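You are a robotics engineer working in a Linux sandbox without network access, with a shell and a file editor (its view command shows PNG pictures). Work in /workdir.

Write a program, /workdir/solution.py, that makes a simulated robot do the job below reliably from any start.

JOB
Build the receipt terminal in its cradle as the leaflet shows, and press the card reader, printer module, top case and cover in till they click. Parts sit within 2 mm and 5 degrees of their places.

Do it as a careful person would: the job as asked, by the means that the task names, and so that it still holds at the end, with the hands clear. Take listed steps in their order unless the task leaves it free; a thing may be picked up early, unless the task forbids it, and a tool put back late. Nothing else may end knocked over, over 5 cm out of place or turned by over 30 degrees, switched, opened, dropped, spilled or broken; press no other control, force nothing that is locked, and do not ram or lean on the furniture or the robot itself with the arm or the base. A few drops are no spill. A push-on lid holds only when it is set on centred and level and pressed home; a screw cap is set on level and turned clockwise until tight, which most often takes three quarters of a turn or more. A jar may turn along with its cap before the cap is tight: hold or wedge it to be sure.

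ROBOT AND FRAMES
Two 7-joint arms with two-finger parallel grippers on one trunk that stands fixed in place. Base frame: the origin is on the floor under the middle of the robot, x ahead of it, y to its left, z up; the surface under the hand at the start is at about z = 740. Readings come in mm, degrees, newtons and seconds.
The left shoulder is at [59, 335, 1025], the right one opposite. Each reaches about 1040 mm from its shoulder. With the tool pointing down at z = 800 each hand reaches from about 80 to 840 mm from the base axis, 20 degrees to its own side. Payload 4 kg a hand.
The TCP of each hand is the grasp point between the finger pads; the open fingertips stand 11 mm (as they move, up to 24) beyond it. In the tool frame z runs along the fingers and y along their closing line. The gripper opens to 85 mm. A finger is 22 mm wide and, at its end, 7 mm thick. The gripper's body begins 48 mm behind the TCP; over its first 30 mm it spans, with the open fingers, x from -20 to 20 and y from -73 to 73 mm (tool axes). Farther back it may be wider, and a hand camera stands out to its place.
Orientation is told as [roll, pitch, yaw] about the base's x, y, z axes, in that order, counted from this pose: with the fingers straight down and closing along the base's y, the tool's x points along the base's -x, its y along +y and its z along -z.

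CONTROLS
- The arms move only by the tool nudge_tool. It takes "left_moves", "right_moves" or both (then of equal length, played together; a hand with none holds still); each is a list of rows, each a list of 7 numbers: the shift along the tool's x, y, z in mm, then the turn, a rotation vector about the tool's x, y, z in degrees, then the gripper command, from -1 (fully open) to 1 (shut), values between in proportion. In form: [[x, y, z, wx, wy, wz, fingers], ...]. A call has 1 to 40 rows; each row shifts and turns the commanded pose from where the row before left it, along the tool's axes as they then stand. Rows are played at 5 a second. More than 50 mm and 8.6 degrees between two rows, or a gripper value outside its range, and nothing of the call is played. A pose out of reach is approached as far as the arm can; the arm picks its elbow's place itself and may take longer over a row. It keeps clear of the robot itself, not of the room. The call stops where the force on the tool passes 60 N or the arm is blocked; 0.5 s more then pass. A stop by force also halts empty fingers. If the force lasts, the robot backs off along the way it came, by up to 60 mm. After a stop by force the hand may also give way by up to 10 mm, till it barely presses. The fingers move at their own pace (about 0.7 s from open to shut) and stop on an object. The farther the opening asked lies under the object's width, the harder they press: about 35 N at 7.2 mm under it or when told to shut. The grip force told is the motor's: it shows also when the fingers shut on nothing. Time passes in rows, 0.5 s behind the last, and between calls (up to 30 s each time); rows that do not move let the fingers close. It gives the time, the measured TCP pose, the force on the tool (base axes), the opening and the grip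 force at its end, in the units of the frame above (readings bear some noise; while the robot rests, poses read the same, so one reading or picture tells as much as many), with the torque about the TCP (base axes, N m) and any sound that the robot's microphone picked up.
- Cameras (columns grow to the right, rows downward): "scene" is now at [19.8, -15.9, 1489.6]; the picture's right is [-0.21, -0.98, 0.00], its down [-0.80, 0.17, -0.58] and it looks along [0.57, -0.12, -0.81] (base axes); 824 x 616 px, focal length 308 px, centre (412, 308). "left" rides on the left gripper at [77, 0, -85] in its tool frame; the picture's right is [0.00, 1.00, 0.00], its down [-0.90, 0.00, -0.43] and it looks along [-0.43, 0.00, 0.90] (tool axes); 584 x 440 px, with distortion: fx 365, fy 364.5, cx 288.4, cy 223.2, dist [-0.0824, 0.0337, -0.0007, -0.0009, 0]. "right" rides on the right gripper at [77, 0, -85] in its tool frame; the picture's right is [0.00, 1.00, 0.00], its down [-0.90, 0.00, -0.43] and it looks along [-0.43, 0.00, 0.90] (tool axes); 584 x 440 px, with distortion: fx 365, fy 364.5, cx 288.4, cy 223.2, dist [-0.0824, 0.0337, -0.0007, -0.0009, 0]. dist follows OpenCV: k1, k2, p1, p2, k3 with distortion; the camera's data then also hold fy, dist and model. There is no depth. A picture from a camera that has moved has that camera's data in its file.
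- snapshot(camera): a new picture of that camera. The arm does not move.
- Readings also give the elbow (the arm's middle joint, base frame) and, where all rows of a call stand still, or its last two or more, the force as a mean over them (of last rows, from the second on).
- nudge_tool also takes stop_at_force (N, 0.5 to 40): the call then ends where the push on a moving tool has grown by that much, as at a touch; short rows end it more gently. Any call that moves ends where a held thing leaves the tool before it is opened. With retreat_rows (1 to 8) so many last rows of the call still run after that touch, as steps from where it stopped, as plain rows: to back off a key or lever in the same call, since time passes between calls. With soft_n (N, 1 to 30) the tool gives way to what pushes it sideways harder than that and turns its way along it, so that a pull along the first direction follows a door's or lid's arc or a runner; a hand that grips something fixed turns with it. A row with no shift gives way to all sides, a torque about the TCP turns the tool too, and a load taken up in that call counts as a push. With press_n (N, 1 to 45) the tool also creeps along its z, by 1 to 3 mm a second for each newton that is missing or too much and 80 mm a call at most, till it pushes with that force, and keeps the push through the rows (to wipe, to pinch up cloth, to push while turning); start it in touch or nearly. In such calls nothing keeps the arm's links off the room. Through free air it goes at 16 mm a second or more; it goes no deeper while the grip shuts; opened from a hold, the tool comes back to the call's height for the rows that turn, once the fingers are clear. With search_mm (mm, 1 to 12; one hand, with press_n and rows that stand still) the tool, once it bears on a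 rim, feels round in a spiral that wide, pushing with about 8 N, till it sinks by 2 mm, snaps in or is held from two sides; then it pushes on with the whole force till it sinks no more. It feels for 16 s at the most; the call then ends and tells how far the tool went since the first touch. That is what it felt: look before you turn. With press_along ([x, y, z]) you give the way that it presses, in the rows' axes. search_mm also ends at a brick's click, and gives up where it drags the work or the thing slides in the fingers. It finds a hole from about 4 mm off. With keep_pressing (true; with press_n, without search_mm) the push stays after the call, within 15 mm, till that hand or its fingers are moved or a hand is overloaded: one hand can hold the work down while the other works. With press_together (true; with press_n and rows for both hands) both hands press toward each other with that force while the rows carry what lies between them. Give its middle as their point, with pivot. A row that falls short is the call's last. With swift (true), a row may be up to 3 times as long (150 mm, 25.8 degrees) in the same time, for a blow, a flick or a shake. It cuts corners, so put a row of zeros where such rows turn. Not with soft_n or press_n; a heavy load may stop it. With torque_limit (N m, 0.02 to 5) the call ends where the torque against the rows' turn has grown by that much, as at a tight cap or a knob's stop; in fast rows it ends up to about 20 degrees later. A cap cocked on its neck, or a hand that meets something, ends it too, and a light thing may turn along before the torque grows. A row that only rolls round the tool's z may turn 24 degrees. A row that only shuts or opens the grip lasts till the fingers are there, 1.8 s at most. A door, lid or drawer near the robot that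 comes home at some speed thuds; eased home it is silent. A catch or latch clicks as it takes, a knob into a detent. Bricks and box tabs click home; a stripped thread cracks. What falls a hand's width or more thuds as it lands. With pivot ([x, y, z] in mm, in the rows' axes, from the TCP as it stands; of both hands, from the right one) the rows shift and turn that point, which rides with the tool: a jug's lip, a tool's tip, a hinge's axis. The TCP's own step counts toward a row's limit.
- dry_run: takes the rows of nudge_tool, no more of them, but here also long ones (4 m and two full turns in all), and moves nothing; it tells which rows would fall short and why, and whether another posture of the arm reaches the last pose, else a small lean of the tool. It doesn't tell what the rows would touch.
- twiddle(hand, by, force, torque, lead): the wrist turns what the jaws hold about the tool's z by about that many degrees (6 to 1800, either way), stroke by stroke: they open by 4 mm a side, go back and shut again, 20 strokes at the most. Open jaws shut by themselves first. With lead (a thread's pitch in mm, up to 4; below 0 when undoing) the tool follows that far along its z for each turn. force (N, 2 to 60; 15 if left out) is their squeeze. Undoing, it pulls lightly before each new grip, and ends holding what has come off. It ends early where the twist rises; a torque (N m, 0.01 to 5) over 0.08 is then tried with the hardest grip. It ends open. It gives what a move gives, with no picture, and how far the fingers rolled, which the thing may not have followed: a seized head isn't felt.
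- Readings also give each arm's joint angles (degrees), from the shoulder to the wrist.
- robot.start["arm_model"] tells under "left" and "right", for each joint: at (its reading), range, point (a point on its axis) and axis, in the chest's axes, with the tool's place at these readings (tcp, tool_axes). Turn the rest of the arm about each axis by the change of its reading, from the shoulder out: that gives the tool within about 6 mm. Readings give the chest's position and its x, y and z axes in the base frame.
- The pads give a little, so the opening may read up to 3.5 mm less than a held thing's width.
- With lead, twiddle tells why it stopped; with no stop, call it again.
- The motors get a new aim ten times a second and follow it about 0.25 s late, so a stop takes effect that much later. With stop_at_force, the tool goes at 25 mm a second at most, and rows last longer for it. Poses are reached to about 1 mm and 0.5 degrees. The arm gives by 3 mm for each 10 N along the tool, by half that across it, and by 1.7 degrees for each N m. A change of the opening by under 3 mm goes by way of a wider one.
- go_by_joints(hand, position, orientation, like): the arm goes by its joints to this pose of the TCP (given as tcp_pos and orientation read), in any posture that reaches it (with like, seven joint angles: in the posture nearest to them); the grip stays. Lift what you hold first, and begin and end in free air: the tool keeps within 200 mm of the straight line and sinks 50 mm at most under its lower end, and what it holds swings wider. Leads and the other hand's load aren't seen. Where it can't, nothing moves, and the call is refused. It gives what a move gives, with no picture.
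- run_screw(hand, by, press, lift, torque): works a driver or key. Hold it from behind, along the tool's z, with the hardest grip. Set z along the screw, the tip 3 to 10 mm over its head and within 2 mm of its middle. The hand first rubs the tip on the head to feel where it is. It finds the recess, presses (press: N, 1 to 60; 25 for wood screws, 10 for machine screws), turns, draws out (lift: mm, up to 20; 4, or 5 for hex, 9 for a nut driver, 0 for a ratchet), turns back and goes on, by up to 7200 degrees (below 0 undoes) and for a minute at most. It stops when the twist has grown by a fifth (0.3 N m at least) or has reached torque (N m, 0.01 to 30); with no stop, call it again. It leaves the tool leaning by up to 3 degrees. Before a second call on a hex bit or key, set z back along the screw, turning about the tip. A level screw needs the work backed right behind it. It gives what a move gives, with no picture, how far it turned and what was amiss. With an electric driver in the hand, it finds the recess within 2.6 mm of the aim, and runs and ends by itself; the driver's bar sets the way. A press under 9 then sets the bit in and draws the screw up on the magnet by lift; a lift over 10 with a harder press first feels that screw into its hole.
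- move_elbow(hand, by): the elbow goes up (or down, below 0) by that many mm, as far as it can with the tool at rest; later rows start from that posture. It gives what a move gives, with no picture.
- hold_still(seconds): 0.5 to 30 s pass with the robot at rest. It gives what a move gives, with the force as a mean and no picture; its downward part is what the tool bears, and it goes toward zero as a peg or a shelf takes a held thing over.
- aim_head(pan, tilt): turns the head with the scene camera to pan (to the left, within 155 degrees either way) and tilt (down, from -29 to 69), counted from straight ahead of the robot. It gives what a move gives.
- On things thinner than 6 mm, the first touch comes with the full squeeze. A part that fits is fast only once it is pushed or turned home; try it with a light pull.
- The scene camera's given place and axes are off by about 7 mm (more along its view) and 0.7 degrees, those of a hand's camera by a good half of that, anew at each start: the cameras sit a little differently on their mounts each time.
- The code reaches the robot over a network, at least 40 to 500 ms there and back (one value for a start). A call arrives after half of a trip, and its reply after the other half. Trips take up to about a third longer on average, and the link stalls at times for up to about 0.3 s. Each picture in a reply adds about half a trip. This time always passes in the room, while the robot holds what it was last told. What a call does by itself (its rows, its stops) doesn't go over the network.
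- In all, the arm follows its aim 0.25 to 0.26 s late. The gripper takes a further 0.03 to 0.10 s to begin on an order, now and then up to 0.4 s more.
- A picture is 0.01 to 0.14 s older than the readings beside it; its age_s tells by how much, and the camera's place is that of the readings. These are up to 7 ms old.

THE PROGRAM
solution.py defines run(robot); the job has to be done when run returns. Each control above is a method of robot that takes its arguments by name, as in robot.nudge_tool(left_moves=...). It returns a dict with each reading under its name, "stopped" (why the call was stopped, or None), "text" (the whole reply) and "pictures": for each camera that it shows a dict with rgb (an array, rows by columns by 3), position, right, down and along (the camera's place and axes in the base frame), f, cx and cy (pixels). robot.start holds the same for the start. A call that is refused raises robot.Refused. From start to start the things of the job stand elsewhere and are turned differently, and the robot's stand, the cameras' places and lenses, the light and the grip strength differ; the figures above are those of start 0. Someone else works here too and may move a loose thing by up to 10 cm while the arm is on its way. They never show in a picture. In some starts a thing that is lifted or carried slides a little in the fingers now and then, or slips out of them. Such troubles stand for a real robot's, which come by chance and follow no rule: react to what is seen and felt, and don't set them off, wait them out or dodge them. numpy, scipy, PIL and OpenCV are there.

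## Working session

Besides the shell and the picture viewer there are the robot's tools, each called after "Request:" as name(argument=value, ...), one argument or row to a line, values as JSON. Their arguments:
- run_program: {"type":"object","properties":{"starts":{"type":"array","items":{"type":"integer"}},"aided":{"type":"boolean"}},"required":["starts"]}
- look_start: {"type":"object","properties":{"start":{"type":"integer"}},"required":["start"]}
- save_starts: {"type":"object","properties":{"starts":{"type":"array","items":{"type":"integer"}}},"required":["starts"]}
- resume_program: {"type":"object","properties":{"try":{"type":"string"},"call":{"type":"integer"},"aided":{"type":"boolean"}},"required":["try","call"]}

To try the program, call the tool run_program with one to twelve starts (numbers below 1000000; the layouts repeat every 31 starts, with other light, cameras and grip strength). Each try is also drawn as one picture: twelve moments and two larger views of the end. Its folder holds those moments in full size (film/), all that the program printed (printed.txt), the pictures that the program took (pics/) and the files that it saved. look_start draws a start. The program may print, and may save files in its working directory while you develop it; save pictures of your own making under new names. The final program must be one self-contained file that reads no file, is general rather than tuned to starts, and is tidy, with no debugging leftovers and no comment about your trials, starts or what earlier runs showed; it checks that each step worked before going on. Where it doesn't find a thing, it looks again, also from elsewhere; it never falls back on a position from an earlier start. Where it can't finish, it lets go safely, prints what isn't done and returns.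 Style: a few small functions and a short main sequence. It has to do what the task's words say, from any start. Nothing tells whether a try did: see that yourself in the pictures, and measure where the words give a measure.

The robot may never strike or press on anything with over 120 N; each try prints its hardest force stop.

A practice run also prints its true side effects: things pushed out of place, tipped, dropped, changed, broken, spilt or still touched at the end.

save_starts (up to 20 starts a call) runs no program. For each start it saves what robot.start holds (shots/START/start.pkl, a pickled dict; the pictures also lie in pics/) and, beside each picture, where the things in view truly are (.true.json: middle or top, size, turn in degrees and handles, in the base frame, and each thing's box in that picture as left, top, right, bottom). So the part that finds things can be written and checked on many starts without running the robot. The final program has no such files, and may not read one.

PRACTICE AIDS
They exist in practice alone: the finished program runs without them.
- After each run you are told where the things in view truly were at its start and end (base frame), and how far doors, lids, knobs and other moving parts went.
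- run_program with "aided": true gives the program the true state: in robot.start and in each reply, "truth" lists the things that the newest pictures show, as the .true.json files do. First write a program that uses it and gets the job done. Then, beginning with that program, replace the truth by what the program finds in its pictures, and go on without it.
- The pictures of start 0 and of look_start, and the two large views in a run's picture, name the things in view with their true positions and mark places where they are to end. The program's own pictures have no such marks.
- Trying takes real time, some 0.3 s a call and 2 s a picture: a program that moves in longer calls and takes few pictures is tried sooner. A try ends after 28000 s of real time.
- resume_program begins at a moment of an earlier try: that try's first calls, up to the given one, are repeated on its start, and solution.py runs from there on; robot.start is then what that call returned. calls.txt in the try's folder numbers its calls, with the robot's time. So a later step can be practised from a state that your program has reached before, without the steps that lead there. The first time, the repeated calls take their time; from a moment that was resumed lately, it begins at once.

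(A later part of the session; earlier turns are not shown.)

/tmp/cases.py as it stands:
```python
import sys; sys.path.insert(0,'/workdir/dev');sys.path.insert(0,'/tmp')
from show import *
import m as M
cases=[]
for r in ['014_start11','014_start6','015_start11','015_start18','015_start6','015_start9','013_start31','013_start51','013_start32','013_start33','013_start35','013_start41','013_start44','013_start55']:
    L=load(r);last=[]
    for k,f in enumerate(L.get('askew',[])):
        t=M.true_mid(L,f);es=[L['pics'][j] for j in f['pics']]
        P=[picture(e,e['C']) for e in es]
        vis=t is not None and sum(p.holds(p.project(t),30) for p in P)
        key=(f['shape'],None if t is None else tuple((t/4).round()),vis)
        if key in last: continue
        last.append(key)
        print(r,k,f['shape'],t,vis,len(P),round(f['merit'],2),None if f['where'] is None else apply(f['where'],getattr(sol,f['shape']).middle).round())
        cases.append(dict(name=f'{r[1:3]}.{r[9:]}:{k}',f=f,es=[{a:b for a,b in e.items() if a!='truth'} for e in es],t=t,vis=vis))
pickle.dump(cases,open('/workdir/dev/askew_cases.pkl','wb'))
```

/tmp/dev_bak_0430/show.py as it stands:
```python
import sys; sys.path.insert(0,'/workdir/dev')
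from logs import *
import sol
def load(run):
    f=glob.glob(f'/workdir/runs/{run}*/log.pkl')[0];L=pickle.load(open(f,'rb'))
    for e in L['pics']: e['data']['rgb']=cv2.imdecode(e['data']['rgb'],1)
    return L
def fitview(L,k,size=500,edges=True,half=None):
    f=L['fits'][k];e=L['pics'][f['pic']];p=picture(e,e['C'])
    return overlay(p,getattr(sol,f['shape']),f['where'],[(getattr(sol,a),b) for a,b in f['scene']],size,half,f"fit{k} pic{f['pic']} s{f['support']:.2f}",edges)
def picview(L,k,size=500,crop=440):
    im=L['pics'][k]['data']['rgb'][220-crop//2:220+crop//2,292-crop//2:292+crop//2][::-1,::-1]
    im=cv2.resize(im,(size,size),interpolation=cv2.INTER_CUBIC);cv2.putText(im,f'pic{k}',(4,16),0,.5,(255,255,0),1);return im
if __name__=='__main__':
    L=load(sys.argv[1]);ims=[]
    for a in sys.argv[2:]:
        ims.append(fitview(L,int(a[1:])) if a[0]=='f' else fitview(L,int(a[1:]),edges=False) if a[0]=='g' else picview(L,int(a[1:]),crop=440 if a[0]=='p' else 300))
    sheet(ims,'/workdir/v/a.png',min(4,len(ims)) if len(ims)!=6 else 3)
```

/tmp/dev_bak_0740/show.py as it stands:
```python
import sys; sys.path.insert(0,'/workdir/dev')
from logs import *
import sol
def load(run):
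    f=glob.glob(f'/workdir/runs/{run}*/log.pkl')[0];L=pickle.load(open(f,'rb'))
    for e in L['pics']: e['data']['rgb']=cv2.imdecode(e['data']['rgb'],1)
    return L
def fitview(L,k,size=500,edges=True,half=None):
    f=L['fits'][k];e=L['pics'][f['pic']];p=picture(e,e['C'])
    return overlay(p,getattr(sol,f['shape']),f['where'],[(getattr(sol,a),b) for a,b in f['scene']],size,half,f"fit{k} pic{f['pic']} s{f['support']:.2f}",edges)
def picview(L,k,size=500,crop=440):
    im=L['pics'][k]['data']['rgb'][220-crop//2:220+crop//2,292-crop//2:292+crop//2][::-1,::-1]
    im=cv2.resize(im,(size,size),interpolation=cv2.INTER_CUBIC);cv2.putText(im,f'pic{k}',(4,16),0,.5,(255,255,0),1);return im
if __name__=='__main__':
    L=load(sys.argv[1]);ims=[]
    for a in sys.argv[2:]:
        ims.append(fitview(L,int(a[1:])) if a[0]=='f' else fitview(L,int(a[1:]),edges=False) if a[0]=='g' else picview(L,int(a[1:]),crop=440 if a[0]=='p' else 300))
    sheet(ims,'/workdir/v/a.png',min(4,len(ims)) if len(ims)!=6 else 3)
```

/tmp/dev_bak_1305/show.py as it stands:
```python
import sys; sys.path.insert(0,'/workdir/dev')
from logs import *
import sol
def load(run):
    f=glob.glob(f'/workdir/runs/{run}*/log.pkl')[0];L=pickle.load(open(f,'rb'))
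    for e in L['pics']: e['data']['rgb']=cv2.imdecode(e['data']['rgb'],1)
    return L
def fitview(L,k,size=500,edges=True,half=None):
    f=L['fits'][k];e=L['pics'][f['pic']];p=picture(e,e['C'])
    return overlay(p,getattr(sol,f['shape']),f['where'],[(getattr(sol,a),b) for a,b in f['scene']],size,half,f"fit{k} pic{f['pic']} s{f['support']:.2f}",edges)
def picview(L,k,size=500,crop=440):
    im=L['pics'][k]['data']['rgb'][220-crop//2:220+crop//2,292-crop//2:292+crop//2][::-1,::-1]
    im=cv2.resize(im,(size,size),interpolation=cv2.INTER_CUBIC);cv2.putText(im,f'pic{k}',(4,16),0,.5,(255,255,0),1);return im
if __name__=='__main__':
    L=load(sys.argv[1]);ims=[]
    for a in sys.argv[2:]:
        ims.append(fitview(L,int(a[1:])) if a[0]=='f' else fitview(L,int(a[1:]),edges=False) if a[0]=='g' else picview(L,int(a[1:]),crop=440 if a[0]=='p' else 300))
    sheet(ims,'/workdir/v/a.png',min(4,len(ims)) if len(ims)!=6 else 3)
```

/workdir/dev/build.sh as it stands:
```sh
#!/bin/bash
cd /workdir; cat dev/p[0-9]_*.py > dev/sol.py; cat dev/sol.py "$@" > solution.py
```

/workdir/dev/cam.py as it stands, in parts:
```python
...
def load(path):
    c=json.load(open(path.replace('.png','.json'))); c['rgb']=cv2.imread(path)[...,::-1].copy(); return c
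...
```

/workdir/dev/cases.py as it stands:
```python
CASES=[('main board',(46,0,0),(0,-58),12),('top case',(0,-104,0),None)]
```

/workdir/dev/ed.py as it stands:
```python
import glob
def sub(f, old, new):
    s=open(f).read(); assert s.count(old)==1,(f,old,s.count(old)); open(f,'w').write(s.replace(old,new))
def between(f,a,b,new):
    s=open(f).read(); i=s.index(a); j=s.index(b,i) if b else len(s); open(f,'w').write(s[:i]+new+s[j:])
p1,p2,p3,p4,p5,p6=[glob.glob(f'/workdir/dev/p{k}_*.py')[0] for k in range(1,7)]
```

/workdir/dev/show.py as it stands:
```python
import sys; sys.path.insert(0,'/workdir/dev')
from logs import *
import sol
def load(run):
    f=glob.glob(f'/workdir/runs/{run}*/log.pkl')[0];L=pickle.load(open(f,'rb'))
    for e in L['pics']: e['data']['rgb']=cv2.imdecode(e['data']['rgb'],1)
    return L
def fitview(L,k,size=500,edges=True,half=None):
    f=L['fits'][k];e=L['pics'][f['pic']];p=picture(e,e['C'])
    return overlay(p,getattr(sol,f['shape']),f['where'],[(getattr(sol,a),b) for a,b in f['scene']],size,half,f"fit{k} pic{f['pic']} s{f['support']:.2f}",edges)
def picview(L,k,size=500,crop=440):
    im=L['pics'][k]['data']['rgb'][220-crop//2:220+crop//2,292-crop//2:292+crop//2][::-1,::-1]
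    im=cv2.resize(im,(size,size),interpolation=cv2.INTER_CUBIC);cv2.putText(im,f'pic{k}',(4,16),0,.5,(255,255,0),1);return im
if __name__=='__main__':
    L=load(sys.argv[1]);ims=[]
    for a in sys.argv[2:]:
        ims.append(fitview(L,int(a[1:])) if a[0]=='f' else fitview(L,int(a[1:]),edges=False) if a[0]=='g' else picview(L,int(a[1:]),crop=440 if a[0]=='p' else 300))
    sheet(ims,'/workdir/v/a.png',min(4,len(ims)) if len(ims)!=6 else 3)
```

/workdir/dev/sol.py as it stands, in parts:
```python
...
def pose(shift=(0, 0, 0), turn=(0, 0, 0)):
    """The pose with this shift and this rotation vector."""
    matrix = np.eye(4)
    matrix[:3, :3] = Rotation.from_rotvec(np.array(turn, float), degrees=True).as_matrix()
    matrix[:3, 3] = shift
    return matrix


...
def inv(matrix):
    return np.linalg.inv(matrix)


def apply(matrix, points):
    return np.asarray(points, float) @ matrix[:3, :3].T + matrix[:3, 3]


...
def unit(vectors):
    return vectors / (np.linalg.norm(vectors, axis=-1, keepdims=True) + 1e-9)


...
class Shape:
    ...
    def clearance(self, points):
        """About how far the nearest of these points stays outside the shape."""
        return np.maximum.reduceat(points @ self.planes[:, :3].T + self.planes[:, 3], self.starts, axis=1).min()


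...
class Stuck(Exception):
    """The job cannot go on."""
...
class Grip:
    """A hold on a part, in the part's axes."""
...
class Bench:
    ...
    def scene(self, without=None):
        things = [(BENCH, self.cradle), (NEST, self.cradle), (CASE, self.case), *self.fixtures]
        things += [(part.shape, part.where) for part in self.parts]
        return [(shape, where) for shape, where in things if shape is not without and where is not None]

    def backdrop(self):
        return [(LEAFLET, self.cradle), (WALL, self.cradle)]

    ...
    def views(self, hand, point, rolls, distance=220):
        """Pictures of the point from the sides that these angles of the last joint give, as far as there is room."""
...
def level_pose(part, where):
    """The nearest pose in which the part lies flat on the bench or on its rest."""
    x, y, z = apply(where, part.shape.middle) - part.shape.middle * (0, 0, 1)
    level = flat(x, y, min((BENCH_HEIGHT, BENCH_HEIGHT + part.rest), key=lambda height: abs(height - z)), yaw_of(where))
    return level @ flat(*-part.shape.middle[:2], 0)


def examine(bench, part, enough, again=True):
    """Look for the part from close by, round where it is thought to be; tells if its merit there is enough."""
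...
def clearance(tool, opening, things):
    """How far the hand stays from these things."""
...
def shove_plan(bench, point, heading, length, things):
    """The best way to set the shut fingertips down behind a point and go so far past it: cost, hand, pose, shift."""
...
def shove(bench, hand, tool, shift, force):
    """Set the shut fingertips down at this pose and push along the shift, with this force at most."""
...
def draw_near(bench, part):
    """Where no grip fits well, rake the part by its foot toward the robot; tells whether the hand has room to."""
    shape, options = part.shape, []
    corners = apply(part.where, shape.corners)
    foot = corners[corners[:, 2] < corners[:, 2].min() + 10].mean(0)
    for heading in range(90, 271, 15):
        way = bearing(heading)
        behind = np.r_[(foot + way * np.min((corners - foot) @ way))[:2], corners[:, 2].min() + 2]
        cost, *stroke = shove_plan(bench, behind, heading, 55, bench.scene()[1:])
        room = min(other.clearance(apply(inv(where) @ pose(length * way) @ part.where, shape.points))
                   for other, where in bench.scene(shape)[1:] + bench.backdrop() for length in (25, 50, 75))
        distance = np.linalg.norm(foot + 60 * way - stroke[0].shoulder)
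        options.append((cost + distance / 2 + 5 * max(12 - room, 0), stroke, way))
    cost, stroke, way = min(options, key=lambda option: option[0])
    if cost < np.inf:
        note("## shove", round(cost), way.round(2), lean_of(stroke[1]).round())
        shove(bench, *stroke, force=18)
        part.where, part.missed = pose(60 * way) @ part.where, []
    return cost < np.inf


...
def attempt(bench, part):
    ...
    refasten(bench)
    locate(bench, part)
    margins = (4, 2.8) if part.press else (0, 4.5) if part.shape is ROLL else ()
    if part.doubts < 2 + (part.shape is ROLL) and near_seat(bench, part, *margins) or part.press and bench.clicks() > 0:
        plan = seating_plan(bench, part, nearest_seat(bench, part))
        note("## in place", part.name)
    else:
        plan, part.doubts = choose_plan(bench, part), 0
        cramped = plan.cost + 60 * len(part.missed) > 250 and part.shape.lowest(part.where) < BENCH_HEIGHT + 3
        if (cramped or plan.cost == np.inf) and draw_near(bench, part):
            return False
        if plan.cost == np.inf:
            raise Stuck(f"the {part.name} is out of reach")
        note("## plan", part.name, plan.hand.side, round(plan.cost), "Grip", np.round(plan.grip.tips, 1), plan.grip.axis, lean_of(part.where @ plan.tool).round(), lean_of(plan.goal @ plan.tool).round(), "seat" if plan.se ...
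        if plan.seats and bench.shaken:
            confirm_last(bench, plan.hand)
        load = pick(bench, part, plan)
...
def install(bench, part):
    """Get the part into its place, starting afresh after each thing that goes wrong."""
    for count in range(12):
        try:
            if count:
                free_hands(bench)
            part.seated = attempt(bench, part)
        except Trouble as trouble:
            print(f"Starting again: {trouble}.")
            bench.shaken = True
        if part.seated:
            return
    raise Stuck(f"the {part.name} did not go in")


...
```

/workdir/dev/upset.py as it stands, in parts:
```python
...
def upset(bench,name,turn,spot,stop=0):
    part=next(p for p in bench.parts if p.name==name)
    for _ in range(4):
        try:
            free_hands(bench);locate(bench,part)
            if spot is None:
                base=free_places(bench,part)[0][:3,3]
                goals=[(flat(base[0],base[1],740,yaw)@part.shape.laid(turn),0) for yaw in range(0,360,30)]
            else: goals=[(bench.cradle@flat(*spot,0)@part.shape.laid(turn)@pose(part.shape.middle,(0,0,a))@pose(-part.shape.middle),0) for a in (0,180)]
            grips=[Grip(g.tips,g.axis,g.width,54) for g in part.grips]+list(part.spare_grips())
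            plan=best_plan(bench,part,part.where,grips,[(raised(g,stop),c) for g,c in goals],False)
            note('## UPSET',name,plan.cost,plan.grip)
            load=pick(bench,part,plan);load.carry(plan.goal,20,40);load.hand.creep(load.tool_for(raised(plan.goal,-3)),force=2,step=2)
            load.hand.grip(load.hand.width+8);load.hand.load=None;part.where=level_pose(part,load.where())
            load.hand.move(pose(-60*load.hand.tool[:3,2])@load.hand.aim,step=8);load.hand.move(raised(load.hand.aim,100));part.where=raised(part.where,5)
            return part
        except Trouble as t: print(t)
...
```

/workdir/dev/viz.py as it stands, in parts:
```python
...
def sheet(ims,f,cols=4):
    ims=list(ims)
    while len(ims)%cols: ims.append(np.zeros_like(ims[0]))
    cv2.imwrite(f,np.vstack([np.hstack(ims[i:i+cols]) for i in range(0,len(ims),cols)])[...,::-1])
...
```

```bash
cd /workdir; grep -A5 '## shove' runs/040_start125/trace.txt | cut -c1-130 | head -44;  grep -A5 '## shove' runs/040_start123/trace.txt | cut -c1-130; python dev/show.py 040_start123 p24 p25 p28 p32
```

```text
## shove 418 [-0.5   0.87  0.  ] [ 0. -0.  0.]
107 r 3 675.6 -212.4 822.6 | 0.4 0.0 119.9 F 0.2 0.1 -0.6 w 0.4  
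108 r 19 stop_a=4 674.7 -213.9 766.6 | 0.4 0.1 119.7 F -0.6 0.4 -0.2 w 0.4  
109 r 40 stop_a=18 647.0 -166.6 766.7 | 0.5 0.5 119.5 F 2.1 -5.6 1.8 w 0.4  
110 r 11 stop_a=18 642.2 -165.1 768.7 | 0.7 1.5 118.8 F 3.5 -18.1 3.5 w 0.4  
111 r 7 638.9 -149.6 822.1 | 0.4 0.1 119.7 F -0.3 -0.8 0.9 w 0.4  
--
## shove 406 [-0.71  0.71  0.  ] [ 0. -9.  0.]
127 r 4 674.8 -206.3 823.4 | -6.2 6.3 134.9 F -0.3 0.3 0.3 w 0.0  
128 r 19 stop_a=4 676.2 -206.8 768.1 | -6.3 6.5 134.8 F 0.5 0.0 0.6 w 0.0  
129 r 40 stop_a=18 633.4 -166.1 769.7 | -6.2 6.6 134.7 F 0.1 -2.3 0.2 w 0.0  
130 r 10 stop_a=18 626.0 -164.1 771.5 | -6.2 7.3 134.2 F 3.1 -11.5 2.6 w 0.0  
131 r 7 623.6 -155.6 825.5 | -6.3 6.5 134.8 F -0.3 -0.2 0.3 w 0.0  
--
## shove 402 [-0.71  0.71  0.  ] [ 0. -0.  0.]
172 r 4 674.1 -216.1 821.4 | 0.0 -0.1 135.0 F 0.4 0.5 -0.2 w 0.0  
173 r 19 stop_a=4 672.7 -217.9 766.7 | 0.0 -0.1 135.0 F 0.3 -0.3 -0.1 w 0.0  
174 r 40 stop_a=18 630.2 -175.4 767.1 | -0.1 -0.1 135.0 F 0.9 -0.9 0.7 w 0.0  
175 r 20 stop_a=18 613.2 -164.9 769.5 | 0.3 0.6 134.3 F 3.6 -14.6 5.3 w 0.0  
176 r 7 611.2 -155.6 822.1 | 0.1 0.0 135.0 F 0.3 0.3 -0.5 w 0.0  
--
## shove 384 [-0.97  0.26  0.  ] [ 0. -0.  0.]
214 r 8 681.9 -180.2 820.9 | -0.2 -0.3 164.9 F -0.1 0.0 0.7 w 0.0  
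215 r 19 stop_a=4 682.0 -180.5 766.4 | -0.2 -0.3 164.9 F 0.2 -0.1 -0.7 w 0.0  
216 r 40 stop_a=18 623.7 -166.3 767.2 | -0.1 -0.3 164.9 F 0.0 -2.9 0.2 w 0.0  
217 r 11 stop_a=18 610.2 -165.7 768.0 | 0.2 0.2 165.0 F 1.3 -7.4 3.2 w 0.0  
218 r 7 610.4 -161.7 822.4 | -0.1 0.0 165.1 F 0.4 0.6 0.5 w 0.0  
--
## shove 344 [-1.  0.  0.] [15. -0.  0.]
258 r 10 665.7 -169.8 822.3 | -14.7 0.1 -179.6 F 0.3 -0.4 0.1 w 0.1  
259 r 19 stop_a=4 664.8 -168.7 767.2 | -14.7 0.0 -179.8 F -0.4 -0.3 -0.1 w 0.1  
260 r 40 stop_a=18 605.0 -168.6 767.7 | -14.7 0.1 -179.8 F 0.5 -0.3 -0.1 w 0.1  
261 r 11 stop_a=18 588.5 -169.0 767.4 | -14.7 0.1 -179.8 F 0.4 -0.2 -0.8 w 0.1  
262 r 7 591.9 -168.0 823.2 | -14.6 0.2 -179.8 F 0.8 -1.5 0.6 w 0.1  
--
## shove 328 [-0.97 -0.26  0.  ] [ 15. -18.   0.]
278 r 12 596.6 -171.1 825.0 | -10.6 21.0 -166.9 F -0.1 -0.2 0.4 w 0.4  
279 r 19 stop_a=4 598.5 -171.1 770.3 | -10.7 21.0 -167.0 F -0.5 1.0 -0.1 w 0.4  
280 r 40 stop_a=18 541.6 -187.8 768.4 | -10.7 21.0 -167.0 F -1.0 -0.4 1.0 w 0.4  
281 r 11 stop_a=18 525.3 -192.1 767.9 | -10.7 21.0 -167.0 F 0.1 0.0 -0.1 w 0.4  
282 r 7 528.5 -191.8 823.2 | -10.7 21.0 -167.1 F -0.7 0.3 0.3 w 0.4  
## shove 356 [-1.  0.  0.] [ 0. -0.  0.]
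110 r 10 680.1 -177.5 822.6 | 0.0 0.1 -179.9 F 0.8 -0.1 0.2 w 0.1  
111 r 19 stop_a=4 680.1 -177.4 766.9 | 0.0 0.2 179.9 F 0.0 0.6 0.3 w 0.1  
112 r 40 stop_a=18 659.4 -184.2 770.9 | 0.4 2.1 179.6 F 1.9 0.2 0.4 w 0.1 FORCE 
113 r 7 661.9 -183.4 827.1 | 0.3 2.0 179.6 F -0.4 -0.2 0.4 w 0.1  
116 r 3 662.3 -182.8 850.4 | 0.3 2.0 179.6 F -0.2 -0.6 0.3 w 0.1  
--
## shove 370 [-1.  0.  0.] [ 0. -0.  0.]
129 r 10 671.4 -181.8 822.2 | 0.2 -0.5 -179.6 F -0.2 0.0 -1.1 w 0.4  
130 r 19 stop_a=4 670.7 -181.4 765.7 | 0.1 -0.4 -179.8 F 1.1 -0.9 -1.1 w 0.4  
131 r 40 stop_a=18 657.4 -188.8 771.8 | 0.6 1.7 179.7 F 2.7 0.2 -0.7 w 0.4 FORCE 
132 r 7 660.6 -189.3 826.8 | 0.5 1.7 179.8 F 0.2 -0.2 0.7 w 0.4  
135 r 3 660.2 -188.8 850.7 | 0.5 1.7 179.8 F 0.1 1.5 -0.8 w 0.4  
--
## shove 368 [-1.  0.  0.] [ 0. -0.  0.]
169 r 10 670.3 -182.9 821.3 | -0.1 -0.4 -179.8 F -0.4 0.5 0.3 w 0.0  
170 r 19 stop_a=4 669.9 -183.7 766.6 | -0.1 -0.3 -180.0 F -0.3 -0.6 -0.1 w 0.0  
171 r 40 stop_a=18 656.1 -190.6 770.8 | 0.4 1.6 179.5 F 2.2 -1.1 -0.1 w 0.0 FORCE 
172 r 7 659.7 -191.1 826.4 | 0.3 1.5 179.6 F -0.6 -0.8 0.6 w 0.0  
175 r 3 659.1 -191.0 850.1 | 0.3 1.4 179.6 F 0.5 0.6 0.4 w 0.0  
```

View /workdir/v/a.png

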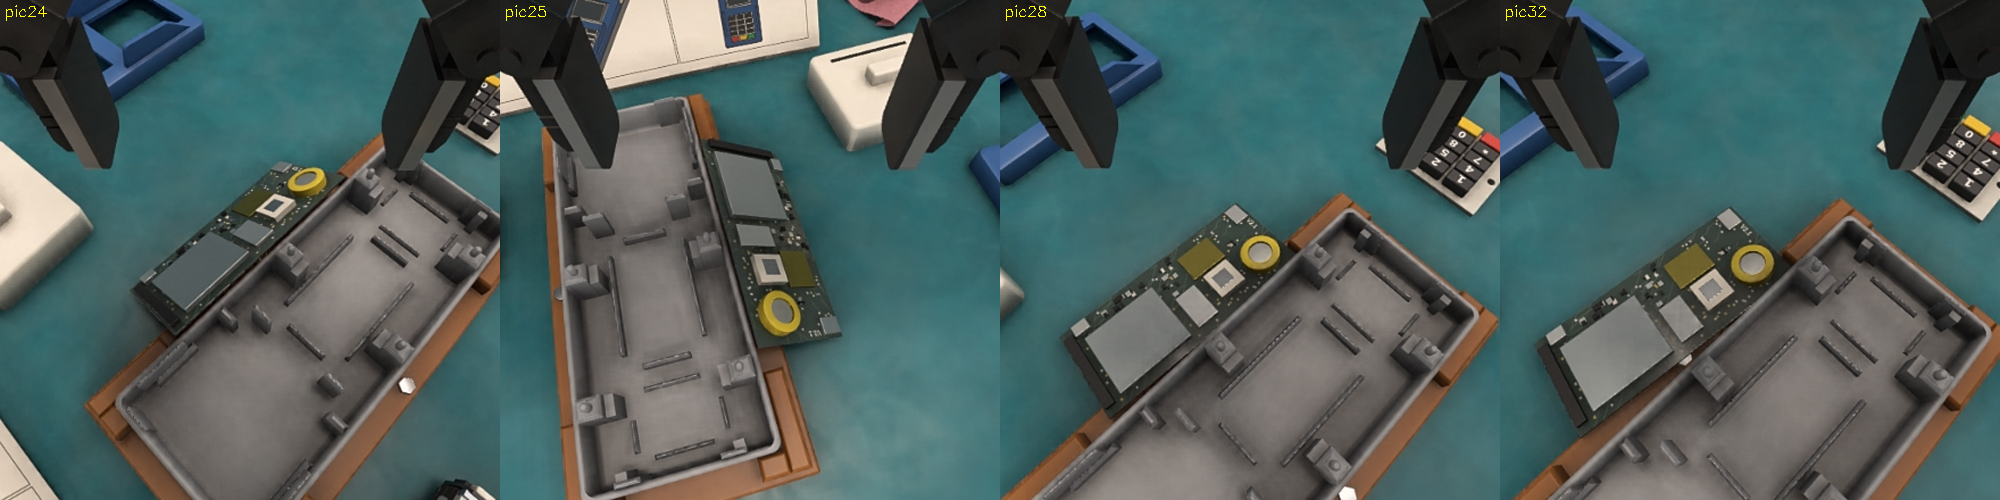

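```bash
cd /workdir; PYTHONPATH=dev python - <<'E'
from ed import *
sub(p6,'''        room = min(other.clearance(apply(inv(where) @ pose(length * way) @ part.where, shape.points))
                   for other, where in bench.scene(shape)[1:] + bench.backdrop() for length in (25, 50, 75))
''','''        room = sum(min(12, *(other.clearance(apply(inv(where) @ pose(length * way) @ part.where, shape.points))
                             for other, where in bench.scene(shape)[1:] + bench.backdrop())) for length in (25, 50, 75))
''')
sub(p6,'cost + distance / 2 + 5 * max(12 - room, 0)','cost + distance / 2 - 4 * room')
sub(p6,'> 250 and','> 160 and')
sub(p6,'for count in range(12)','for count in range(16)')
f='/workdir/dev/upset.py'
sub(f,"            plan=best_plan","            if name=='top case': grips=[Grip((62.5,0,6),0,14,50)]\n            plan=best_plan")
sub(f,"part.where=level_pose(part,load.where())","W=load.where();part.where=level_pose(part,W)")
sub(f,"            return part","""            if name=='top case':
                m=apply(W,part.shape.middle);u=unit(W[:3,2]*(1,1,0));m[2]=800
                c,*s=shove_plan(bench,m-22*u,np.degrees(np.arctan2(u[1],u[0])),40,[]);shove(bench,*s,force=8)
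                part.where=pose(55*u)@part.where
                if LOOK: bench.views(s[0],apply(part.where,(0,0,10)),(140,50,-40,-130),170);examine(bench,part,.5);raise Stuck('enough')
            return part""")
E
echo "LOOK=1;CASES=[('main board',(46,0,0),(0,-58),12),('top case',(90,0,0),None)]" > dev/cases.py
bash dev/build.sh dev/spy.py dev/upset.py dev/cases.py
```

```text
(no output)
```

Request:
run_program(
  starts=[125,123,131,135],
  aided=true,
)

```text
start 125: the program ran to its end; ended at 1185 s after 465 calls; force stops 0; side effects: none; picture: runs/041_start125/film.png
truly, at the start (base frame, mm): green battery middle [456.0, -43.0, 749.0], turned 139.0 degrees; main board middle [495.0, 106.0, 757.0], turned -112.0 degrees; keypad middle [463.0, -245.0, 746.0], turned 124.0 degrees; display middle [624.0, -226.0, 745.0], turned 108.0 degrees; small paper roll middle [638.0, 1.0, 755.0], turned 170.0 degrees; card reader middle [779.0, 21.0, 745.0], turned -33.0 degrees; terminal printer module middle [633.0, 261.0, 756.0], turned 28.0 degrees; top case middle [640.0, -374.0, 756.0], turned 106.0 degrees; printer cover middle [738.0, -212.0, 757.0], turned -85.0 degrees; board rest middle [495.0, 106.0, 747.0], turned -24.0 degrees; bottom case middle [645.0, -90.0, 765.0], turned -90.0 degrees; roll rest middle [750.0, 180.0, 744.0], turned 0.0 degrees
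truly, at the end (base frame, mm): green battery middle [456.0, -43.0, 749.0], turned 139.0 degrees; main board middle [629.0, -97.0, 771.0], turned -95.0 degrees; keypad middle [463.0, -245.0, 746.0], turned 124.0 degrees; display middle [624.0, -226.0, 745.0], turned 108.0 degrees; small paper roll middle [638.0, 1.0, 755.0], turned 170.0 degrees; card reader middle [779.0, 21.0, 745.0], turned -33.0 degrees; terminal printer module middle [633.0, 261.0, 756.0], turned 28.0 degrees; top case middle [640.0, -374.0, 756.0], turned 106.0 degrees; printer cover middle [738.0, -212.0, 757.0], turned -85.0 degrees; module nest middle [605.0, -625.0, 750.0], turned -86.0 degrees; board rest middle [495.0, 106.0, 747.0], turned -24.0 degrees
Starting again: the fingers met something at the main board.
Starting again: the fingers met something at the main board.
Starting again: the fingers met something at the main board.
Starting again: the fingers met something at the main board.
Starting again: the fingers met something at the main board.
Starting again: the fingers met something at the main board.
Starting again: the fingers met something at the main board.
Starting again: the fingers met something at the main board.
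Starting again: the fingers met something at the main board.
Starting again: the fingers met something at the main board.
Starting again: the fingers met something at the main board.
Starting again: the fingers met something at the main board.
Starting again: the fingers met something at the main board.
Starting again: the fingers met something at the main board.
Starting again: the fingers met something at the main board.
Stopped: the main board did not go in. Not done: card reader, battery, main board, printer module, keypad, display, top case, paper roll, cover.

start 123: the program ran to its end; ended at 596 s after 270 calls; force stops 0; side effects: none; picture: runs/041_start123/film.png
truly, at the start (base frame, mm): green battery middle [514.0, 217.0, 749.0], turned -179.0 degrees; main board middle [589.0, 119.0, 757.0], turned -81.0 degrees; keypad middle [395.0, -118.0, 746.0], turned -89.0 degrees; display middle [562.0, -480.0, 745.0], turned 172.0 degrees; small paper roll middle [642.0, 272.0, 755.0], turned -28.0 degrees; card reader middle [390.0, 23.0, 745.0], turned -119.0 degrees; terminal printer module middle [649.0, 27.0, 756.0], turned 3.0 degrees; top case middle [553.0, -349.0, 756.0], turned -88.0 degrees; printer cover middle [688.0, -268.0, 757.0], turned 96.0 degrees; board rest middle [589.0, 119.0, 747.0], turned 7.0 degrees; bottom case middle [595.0, -90.0, 765.0], turned -90.0 degrees; roll rest middle [700.0, 180.0, 744.0], turned 0.0 degrees
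truly, at the end (base frame, mm): green battery middle [514.0, 217.0, 749.0], turned -179.0 degrees; main board middle [559.0, -90.0, 773.0], turned -90.0 degrees; keypad middle [395.0, -118.0, 746.0], turned -89.0 degrees; display middle [562.0, -480.0, 745.0], turned 172.0 degrees; small paper roll middle [642.0, 272.0, 755.0], turned -28.0 degrees; card reader middle [390.0, 23.0, 745.0], turned -119.0 degrees; terminal printer module middle [649.0, 27.0, 756.0], turned 3.0 degrees; top case middle [315.0, 122.0, 756.0], turned 58.0 degrees; printer cover middle [688.0, -268.0, 757.0], turned 96.0 degrees; module nest middle [555.0, -625.0, 750.0], turned -86.0 degrees; bare printer module middle [678.0, -670.0, 756.0], turned 82.0 degrees; board rest middle [589.0, 119.0, 747.0], turned 7.0 degrees; bottom case middle [595.0, -90.0, 765.0], turned -90.0 degrees
Stopped: enough. Not done: card reader, battery, printer module, keypad, display, top case, paper roll, cover.

start 131: the program ran to its end; ended at 1296 s after 521 calls; force stops 0; side effects: none; picture: runs/041_start131/film.png
truly, at the start (base frame, mm): green battery middle [406.0, -89.0, 749.0], turned 37.0 degrees; main board middle [643.0, 130.0, 757.0], turned -83.0 degrees; keypad middle [677.0, -284.0, 746.0], turned -175.0 degrees; display middle [605.0, -139.0, 745.0], turned -78.0 degrees; small paper roll middle [515.0, 222.0, 755.0], turned 175.0 degrees; card reader middle [616.0, 257.0, 745.0], turned 44.0 degrees; terminal printer module middle [819.0, 282.0, 756.0], turned -103.0 degrees; top case middle [528.0, -305.0, 756.0], turned -166.0 degrees; printer cover middle [710.0, -152.0, 757.0], turned -4.0 degrees; bottom case middle [595.0, 10.0, 765.0],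 turned -90.0 degrees; board rest middle [643.0, 130.0, 747.0], turned 5.0 degrees; module nest middle [555.0, -525.0, 750.0], turned -86.0 degrees; pink display cloth middle [844.0, -312.0, 760.0]; roll rest middle [700.0, 280.0, 744.0], turned 0.0 degrees
truly, at the end (base frame, mm): green battery middle [406.0, -89.0, 749.0], turned 37.0 degrees; main board middle [558.0, 9.0, 773.0], turned -90.0 degrees; keypad middle [677.0, -284.0, 746.0], turned -175.0 degrees; display middle [605.0, -139.0, 745.0], turned -78.0 degrees; small paper roll middle [515.0, 222.0, 755.0], turned 175.0 degrees; card reader middle [616.0, 257.0, 745.0], turned 44.0 degrees; terminal printer module middle [819.0, 282.0, 756.0], turned -103.0 degrees; top case middle [343.0, 16.0, 756.0], turned 87.0 degrees; printer cover middle [710.0, -152.0, 757.0], turned -4.0 degrees; module nest middle [555.0, -525.0, 750.0], turned -86.0 degrees; bare printer module middle [678.0, -570.0, 756.0], turned 82.0 degrees; roll rest middle [700.0, 280.0, 744.0], turned 0.0 degrees; board rest middle [643.0, 130.0, 747.0], turned 5.0 degrees
Stopped: enough. Not done: card reader, battery, printer module, keypad, display, top case, paper roll, cover.

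start 135: the program ran to its end; ended at 682 s after 313 calls; force stops 0; side effects: none; picture: runs/041_start135/film.png
truly, at the start (base frame, mm): green battery middle [727.0, 174.0, 749.0], turned -84.0 degrees; main board middle [468.0, 280.0, 757.0], turned -74.0 degrees; keypad middle [463.0, -78.0, 746.0], turned -15.0 degrees; display middle [399.0, 144.0, 745.0], turned -149.0 degrees; small paper roll middle [611.0, 359.0, 755.0], turned 171.0 degrees; card reader middle [597.0, -59.0, 745.0], turned 81.0 degrees; terminal printer module middle [635.0, 239.0, 756.0], turned -97.0 degrees; top case middle [387.0, -223.0, 756.0], turned 137.0 degrees; printer cover middle [701.0, -182.0, 757.0], turned 172.0 degrees; bottom case middle [595.0, 60.0, 765.0], turned -90.0 degrees; roll rest middle [700.0, 330.0, 744.0], turned 0.0 degrees
truly, at the end (base frame, mm): green battery middle [727.0, 174.0, 749.0], turned -84.0 degrees; main board middle [558.0, 60.0, 773.0], turned -90.0 degrees; keypad middle [463.0, -79.0, 746.0], turned -15.0 degrees; display middle [399.0, 144.0, 745.0], turned -149.0 degrees; small paper roll middle [611.0, 359.0, 755.0], turned 171.0 degrees; card reader middle [596.0, -60.0, 745.0], turned 84.0 degrees; terminal printer module middle [635.0, 239.0, 756.0], turned -97.0 degrees; top case middle [343.0, -256.0, 756.0], turned 88.0 degrees; printer cover middle [701.0, -182.0, 757.0], turned 172.0 degrees; module nest middle [555.0, -475.0, 750.0], turned -86.0 degrees; board rest middle [468.0, 280.0, 747.0], turned 14.0 degrees; bare printer module middle [678.0, -520.0, 756.0], turned 82.0 degrees; roll rest middle [700.0, 330.0, 744.0], turned 0.0 degrees
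the top case has slipped out
Stopped: enough. Not done: card reader, battery, printer module, keypad, display, top case, paper roll, cover.
```

```bash
cd /workdir; bash dev/sum.sh 041 | sed 's/## Starting again: the fingers met something at the main board./MET/' | cut -c1-150 | grep -v '^$\|close main\|UPSET'; python - <<'E'
import sys; sys.path.insert(0,'/workdir/dev')
from show import *
ims=[]
L=load('041_start125');ims+=[picview(L,k) for k in (24,len(L['pics'])-4)]
for r in ('123','135'):
    L=load('041_start'+r);n=len(L['pics']);ims+=[picview(L,k) for k in (n-8,n-7,n-6)]
sheet(ims,'/workdir/v/a.png',4)
E
```

```text
== 041_start123
  ## shove 277 [-1. 0. 0.] [0. -0. 0.] #1p28 ASKEW(527.6,-171.5,745.5,0.1,11.9,-172.8 m0.82) lv0.62
  ## shove 239 [-0.97 -0.26 0. ] [30. -0. 0.] #2p32 ASKEW(463.6,-181.6,744.6,0.2,9.9,-171.7 m0.82) lv0.63
main r42 STAGE [0. 0. -1.] 1 [8. -14. 0.] [14. -0. 0.] [364.84 170.28 740. -0. -0. -90. ]
main l5  L(0.3,-0.5,-0.0) I(-0.3,-0.5,0.6 t0.8 s0.73 c-0.5,-0.1)
  ## Stopped: enough. Not done: card reader, battery, printer module, keypad, display, top case, paper roll, cover.
== 041_start125
  ## shove 382 [-0.5 0.87 0. ] [0. -0. 0.] #1p28 ASKEW(628.5,-97.5,769.1,-29.4,-1.3,-3.7 m0.75) lv0.36
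main l255 STAGE [-38. 0. -1.] 1 [-29. 2. 0.] [0. 3. -0.] [394.72 209.92 740. 0. 0. 0. ]
  MET #2p33 ASKEW(628.7,-98.3,769.2,-29.6,-1.4,-3.7 m0.75) lv0.37
main l271 STAGE [37.5 0. -1. ] 1 [-29. -29. 0.] [24. -14. 0.] [394.72 209.92 740. 0. 0. 60. ]
  MET #3p38 ASKEW(628.8,-98.4,769.3,-29.7,-1.4,-3.8 m0.73) lv0.35
main l281 STAGE [-0. 0. -1.] 1 [-29. -29. 0.] [24. -14. 0.] [394.72 209.92 740. 0. 0. 60. ]
  MET #4p43 ASKEW(629.2,-98.5,769.3,-29.6,-1.4,-3.7 m0.74) lv0.36
main l273 STAGE [-38. 0. -1.] 1 [-27. 18. 0.] [0. 18. -0.] [394.72 209.92 740. 0. 0. 0. ]
  MET #5p48 ASKEW(628.7,-97.8,768.9,-29.7,-0.9,-3.9 m0.75) lv0.37
main l280 STAGE [-0. 0. -1.] 1 [-29. -29. 0.] [24. -14. 0.] [394.72 209.92 740. 0. 0. 60. ]
  MET #6p53 ASKEW(629.1,-98.7,769.1,-29.5,-1.4,-3.8 m0.75) lv0.33
main l297 STAGE [0. 0. -0.7] 1 [-30. -0. 0.] [0. -0. 0.] [394.72 209.92 740. 0. 0. 0. ]
  MET #7p58 ASKEW(629.2,-98.7,769.1,-29.6,-1.5,-3.8 m0.74) lv0.35
main l312 STAGE [-38. 0. -1.] 1 [-27. 18. 0.] [0. 18. -0.] [394.72 209.92 740. 0. 0. 0. ]
  MET #8p63 ASKEW(629.2,-98.7,769.2,-29.5,-1.3,-3.7 m0.74) lv0.36
main l309 STAGE [37.5 0. -1. ] 1 [-29. -29. 0.] [24. -14. 0.] [394.72 209.92 740. 0. 0. 60. ]
  MET #9p68 ASKEW(629.1,-98.5,769.0,-29.5,-1.5,-3.7 m0.74) lv0.36
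main l306 STAGE [0. 0. -0.7] 1 [-30. -1. 0.] [0. -0. 0.] [394.72 209.92 740. 0. 0. 0. ]
  MET #10p73 ASKEW(628.9,-98.6,769.1,-29.8,-1.4,-3.7 m0.75) lv0.36
main l352 STAGE [37.5 0. -1. ] 1 [-29. -29. 0.] [-14. 24. 0.] [394.72 209.92 740. -0. -0. -150. ]
  MET #11p78 ASKEW(628.9,-98.7,769.1,-29.8,-1.3,-3.7 m0.75) lv0.37
main l357 STAGE [-0. 0. -1.] 1 [-30. -21. 0.] [17. -10. 0.] [394.72 209.92 740. 0. 0. 60. ]
  MET #12p83 ASKEW(629.0,-98.7,769.2,-29.5,-1.4,-3.7 m0.74) lv0.33
main l381 STAGE [-38. 0. -1.] 1 [-27. 18. 0.] [0. 18. -0.] [394.72 209.92 740. 0. 0. 0. ]
  MET #13p88 ASKEW(628.9,-98.5,769.3,-29.7,-1.5,-3.8 m0.73) lv0.36
main l373 STAGE [0. 0. -0.7] 1 [-30. -0. 0.] [0. -0. 0.] [394.72 209.92 740. 0. 0. 0. ]
  MET #14p93 ASKEW(628.7,-98.6,769.2,-29.7,-1.4,-3.7 m0.74) lv0.36
main l402 STAGE [37.5 0. -1. ] 1 [-29. -29. 0.] [8. 40. -0.] [393.74 211.35 756.31 -13.39 37.65 -145.64]
  MET #15p98 ASKEW(628.7,-97.5,769.2,-29.5,-1.4,-3.7 m0.75) lv0.36
main l447 STAGE [0. 0. -0.7] 1 [-29. 2. 0.] [-29. -0. 0.] [394.86 208.2 756.24 -29.45 -2.36 0. ]
  MET
  ## Stopped: the main board did not go in. Not done: card reader, battery, main board, printer module, keypad, display, top case, paper roll, cover.
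== 041_start131
  ## shove 326 [-1. 0. 0.] [15. -0. 0.] #1p28 ASKEW(526.2,-72.1,745.3,6.9,-0.6,9.1 m0.8) lv0.59
  ## shove 361 [-0.26 0.97 0. ] [0. -0. 0.] #2p32 ASKEW(525.9,-72.1,745.7,6.9,-0.6,9.4 m0.81) lv0.58
  ## shove 363 [-0.26 0.97 0. ] [0. -0. 0.] #3p36 ASKEW(525.8,-72.2,745.5,6.5,-0.8,10.7 m0.81) lv0.58
  ## shove 360 [-0.26 0.97 0. ] [0. -0. 0.] #5p44 ASKEW(525.9,-72.5,745.6,6.4,-0.8,11.3 m0.81) lv0.58
  ## shove 361 [-0.26 0.97 0. ] [0. -0. 0.] #7p52 ASKEW(526.4,-72.2,745.6,6.7,-0.7,10.8 m0.82) lv0.58
  ## shove 361 [-0.26 0.97 0. ] [0. -0. 0.] #9p60 ASKEW(525.5,-72.4,745.7,6.6,-0.7,10.4 m0.81) lv0.58
  ## shove 361 [-0.26 0.97 0. ] [0. -0. 0.] #11p68 ASKEW(525.7,-72.3,745.8,6.7,-0.7,11.0 m0.81) lv0.57
  ## shove 361 [-0.26 0.97 0. ] [0. -0. 0.] #13p76 ASKEW(525.6,-72.3,746.0,6.7,-0.7,11.4 m0.8) lv0.57
  ## shove 361 [-0.26 0.97 0. ] [0. -0. 0.] #14p80 ASKEW(524.8,-72.4,745.6,6.6,-0.7,10.5 m0.81) lv0.58
  ## shove 360 [-0.26 0.97 0. ] [0. -0. 0.] #15p84 ASKEW(524.3,-72.5,745.6,6.7,-0.6,9.9 m0.82) lv0.59
  ## shove 361 [-0.26 0.97 0. ] [0. -0. 0.] #16p88 ASKEW(523.5,-72.5,745.7,6.8,-0.7,9.9 m0.81) lv0.59
  ## shove 357 [-0.5 0.87 0. ] [0. -18. 0.] #17p92 ASKEW(519.5,-72.7,745.3,7.1,-0.3,6.7 m0.82) lv0.59
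main l155 STAGE [-38. 0. -1.] 1 [11. -44. 0.] [-38. 22. 0.] [344.39 49.46 740. -0. -0. -120. ]
main l5  SLID(-0.9,-0.2,0.4,-0.2,0.6,-0.1 s0.65) L(0.2,-0.6,-0.5) I(-0.4,-0.7,0.2 t0.8 s0.75 c-0.3,-0.2)
  close top case [527.34 -305.08 740. 0. 0. -76.35] 0.61 #18p108 ASKEW(527.3,-305.1,740.3,-0.3,-0.0,-76.3 m0.66) lv0.66
  ## Stopped: enough. Not done: card reader, battery, printer module, keypad, display, top case, paper roll, cover.
== 041_start135
  ## shove 323 [-1. 0. 0.] [15. -0. 0.] #1p28 ASKEW(526.8,-14.5,750.8,-2.0,32.8,-172.1 m0.78) lv0.59
  ## shove 337 [-0.97 -0.26 0. ] [15. -9. 0.] #2p32 ASKEW(471.1,-14.7,751.1,-0.7,-32.7,172.5 m0.81) lv0.6
  ## shove 243 [-0.97 0.26 0. ] [0. -0. 0.]
main l20 STAGE [0. 0. -0.7] 1 [1. -3. 0.] [0. -0. 0.] [344.81 0.41 740. 0. 0. 0. ]
main l5  L(0.2,-0.5,-0.7) I(-0.2,-0.5,0.4 t0.4 s0.76 c-0.6,0.3)
  ## the top case has slipped out #4p56 ASKEW(366.1,-255.6,740.4,-0.1,0.2,-135.1 m0.72) lv0.71
  ## Stopped: enough. Not done: card reader, battery, printer module, keypad, display, top case, paper roll, cover.
```

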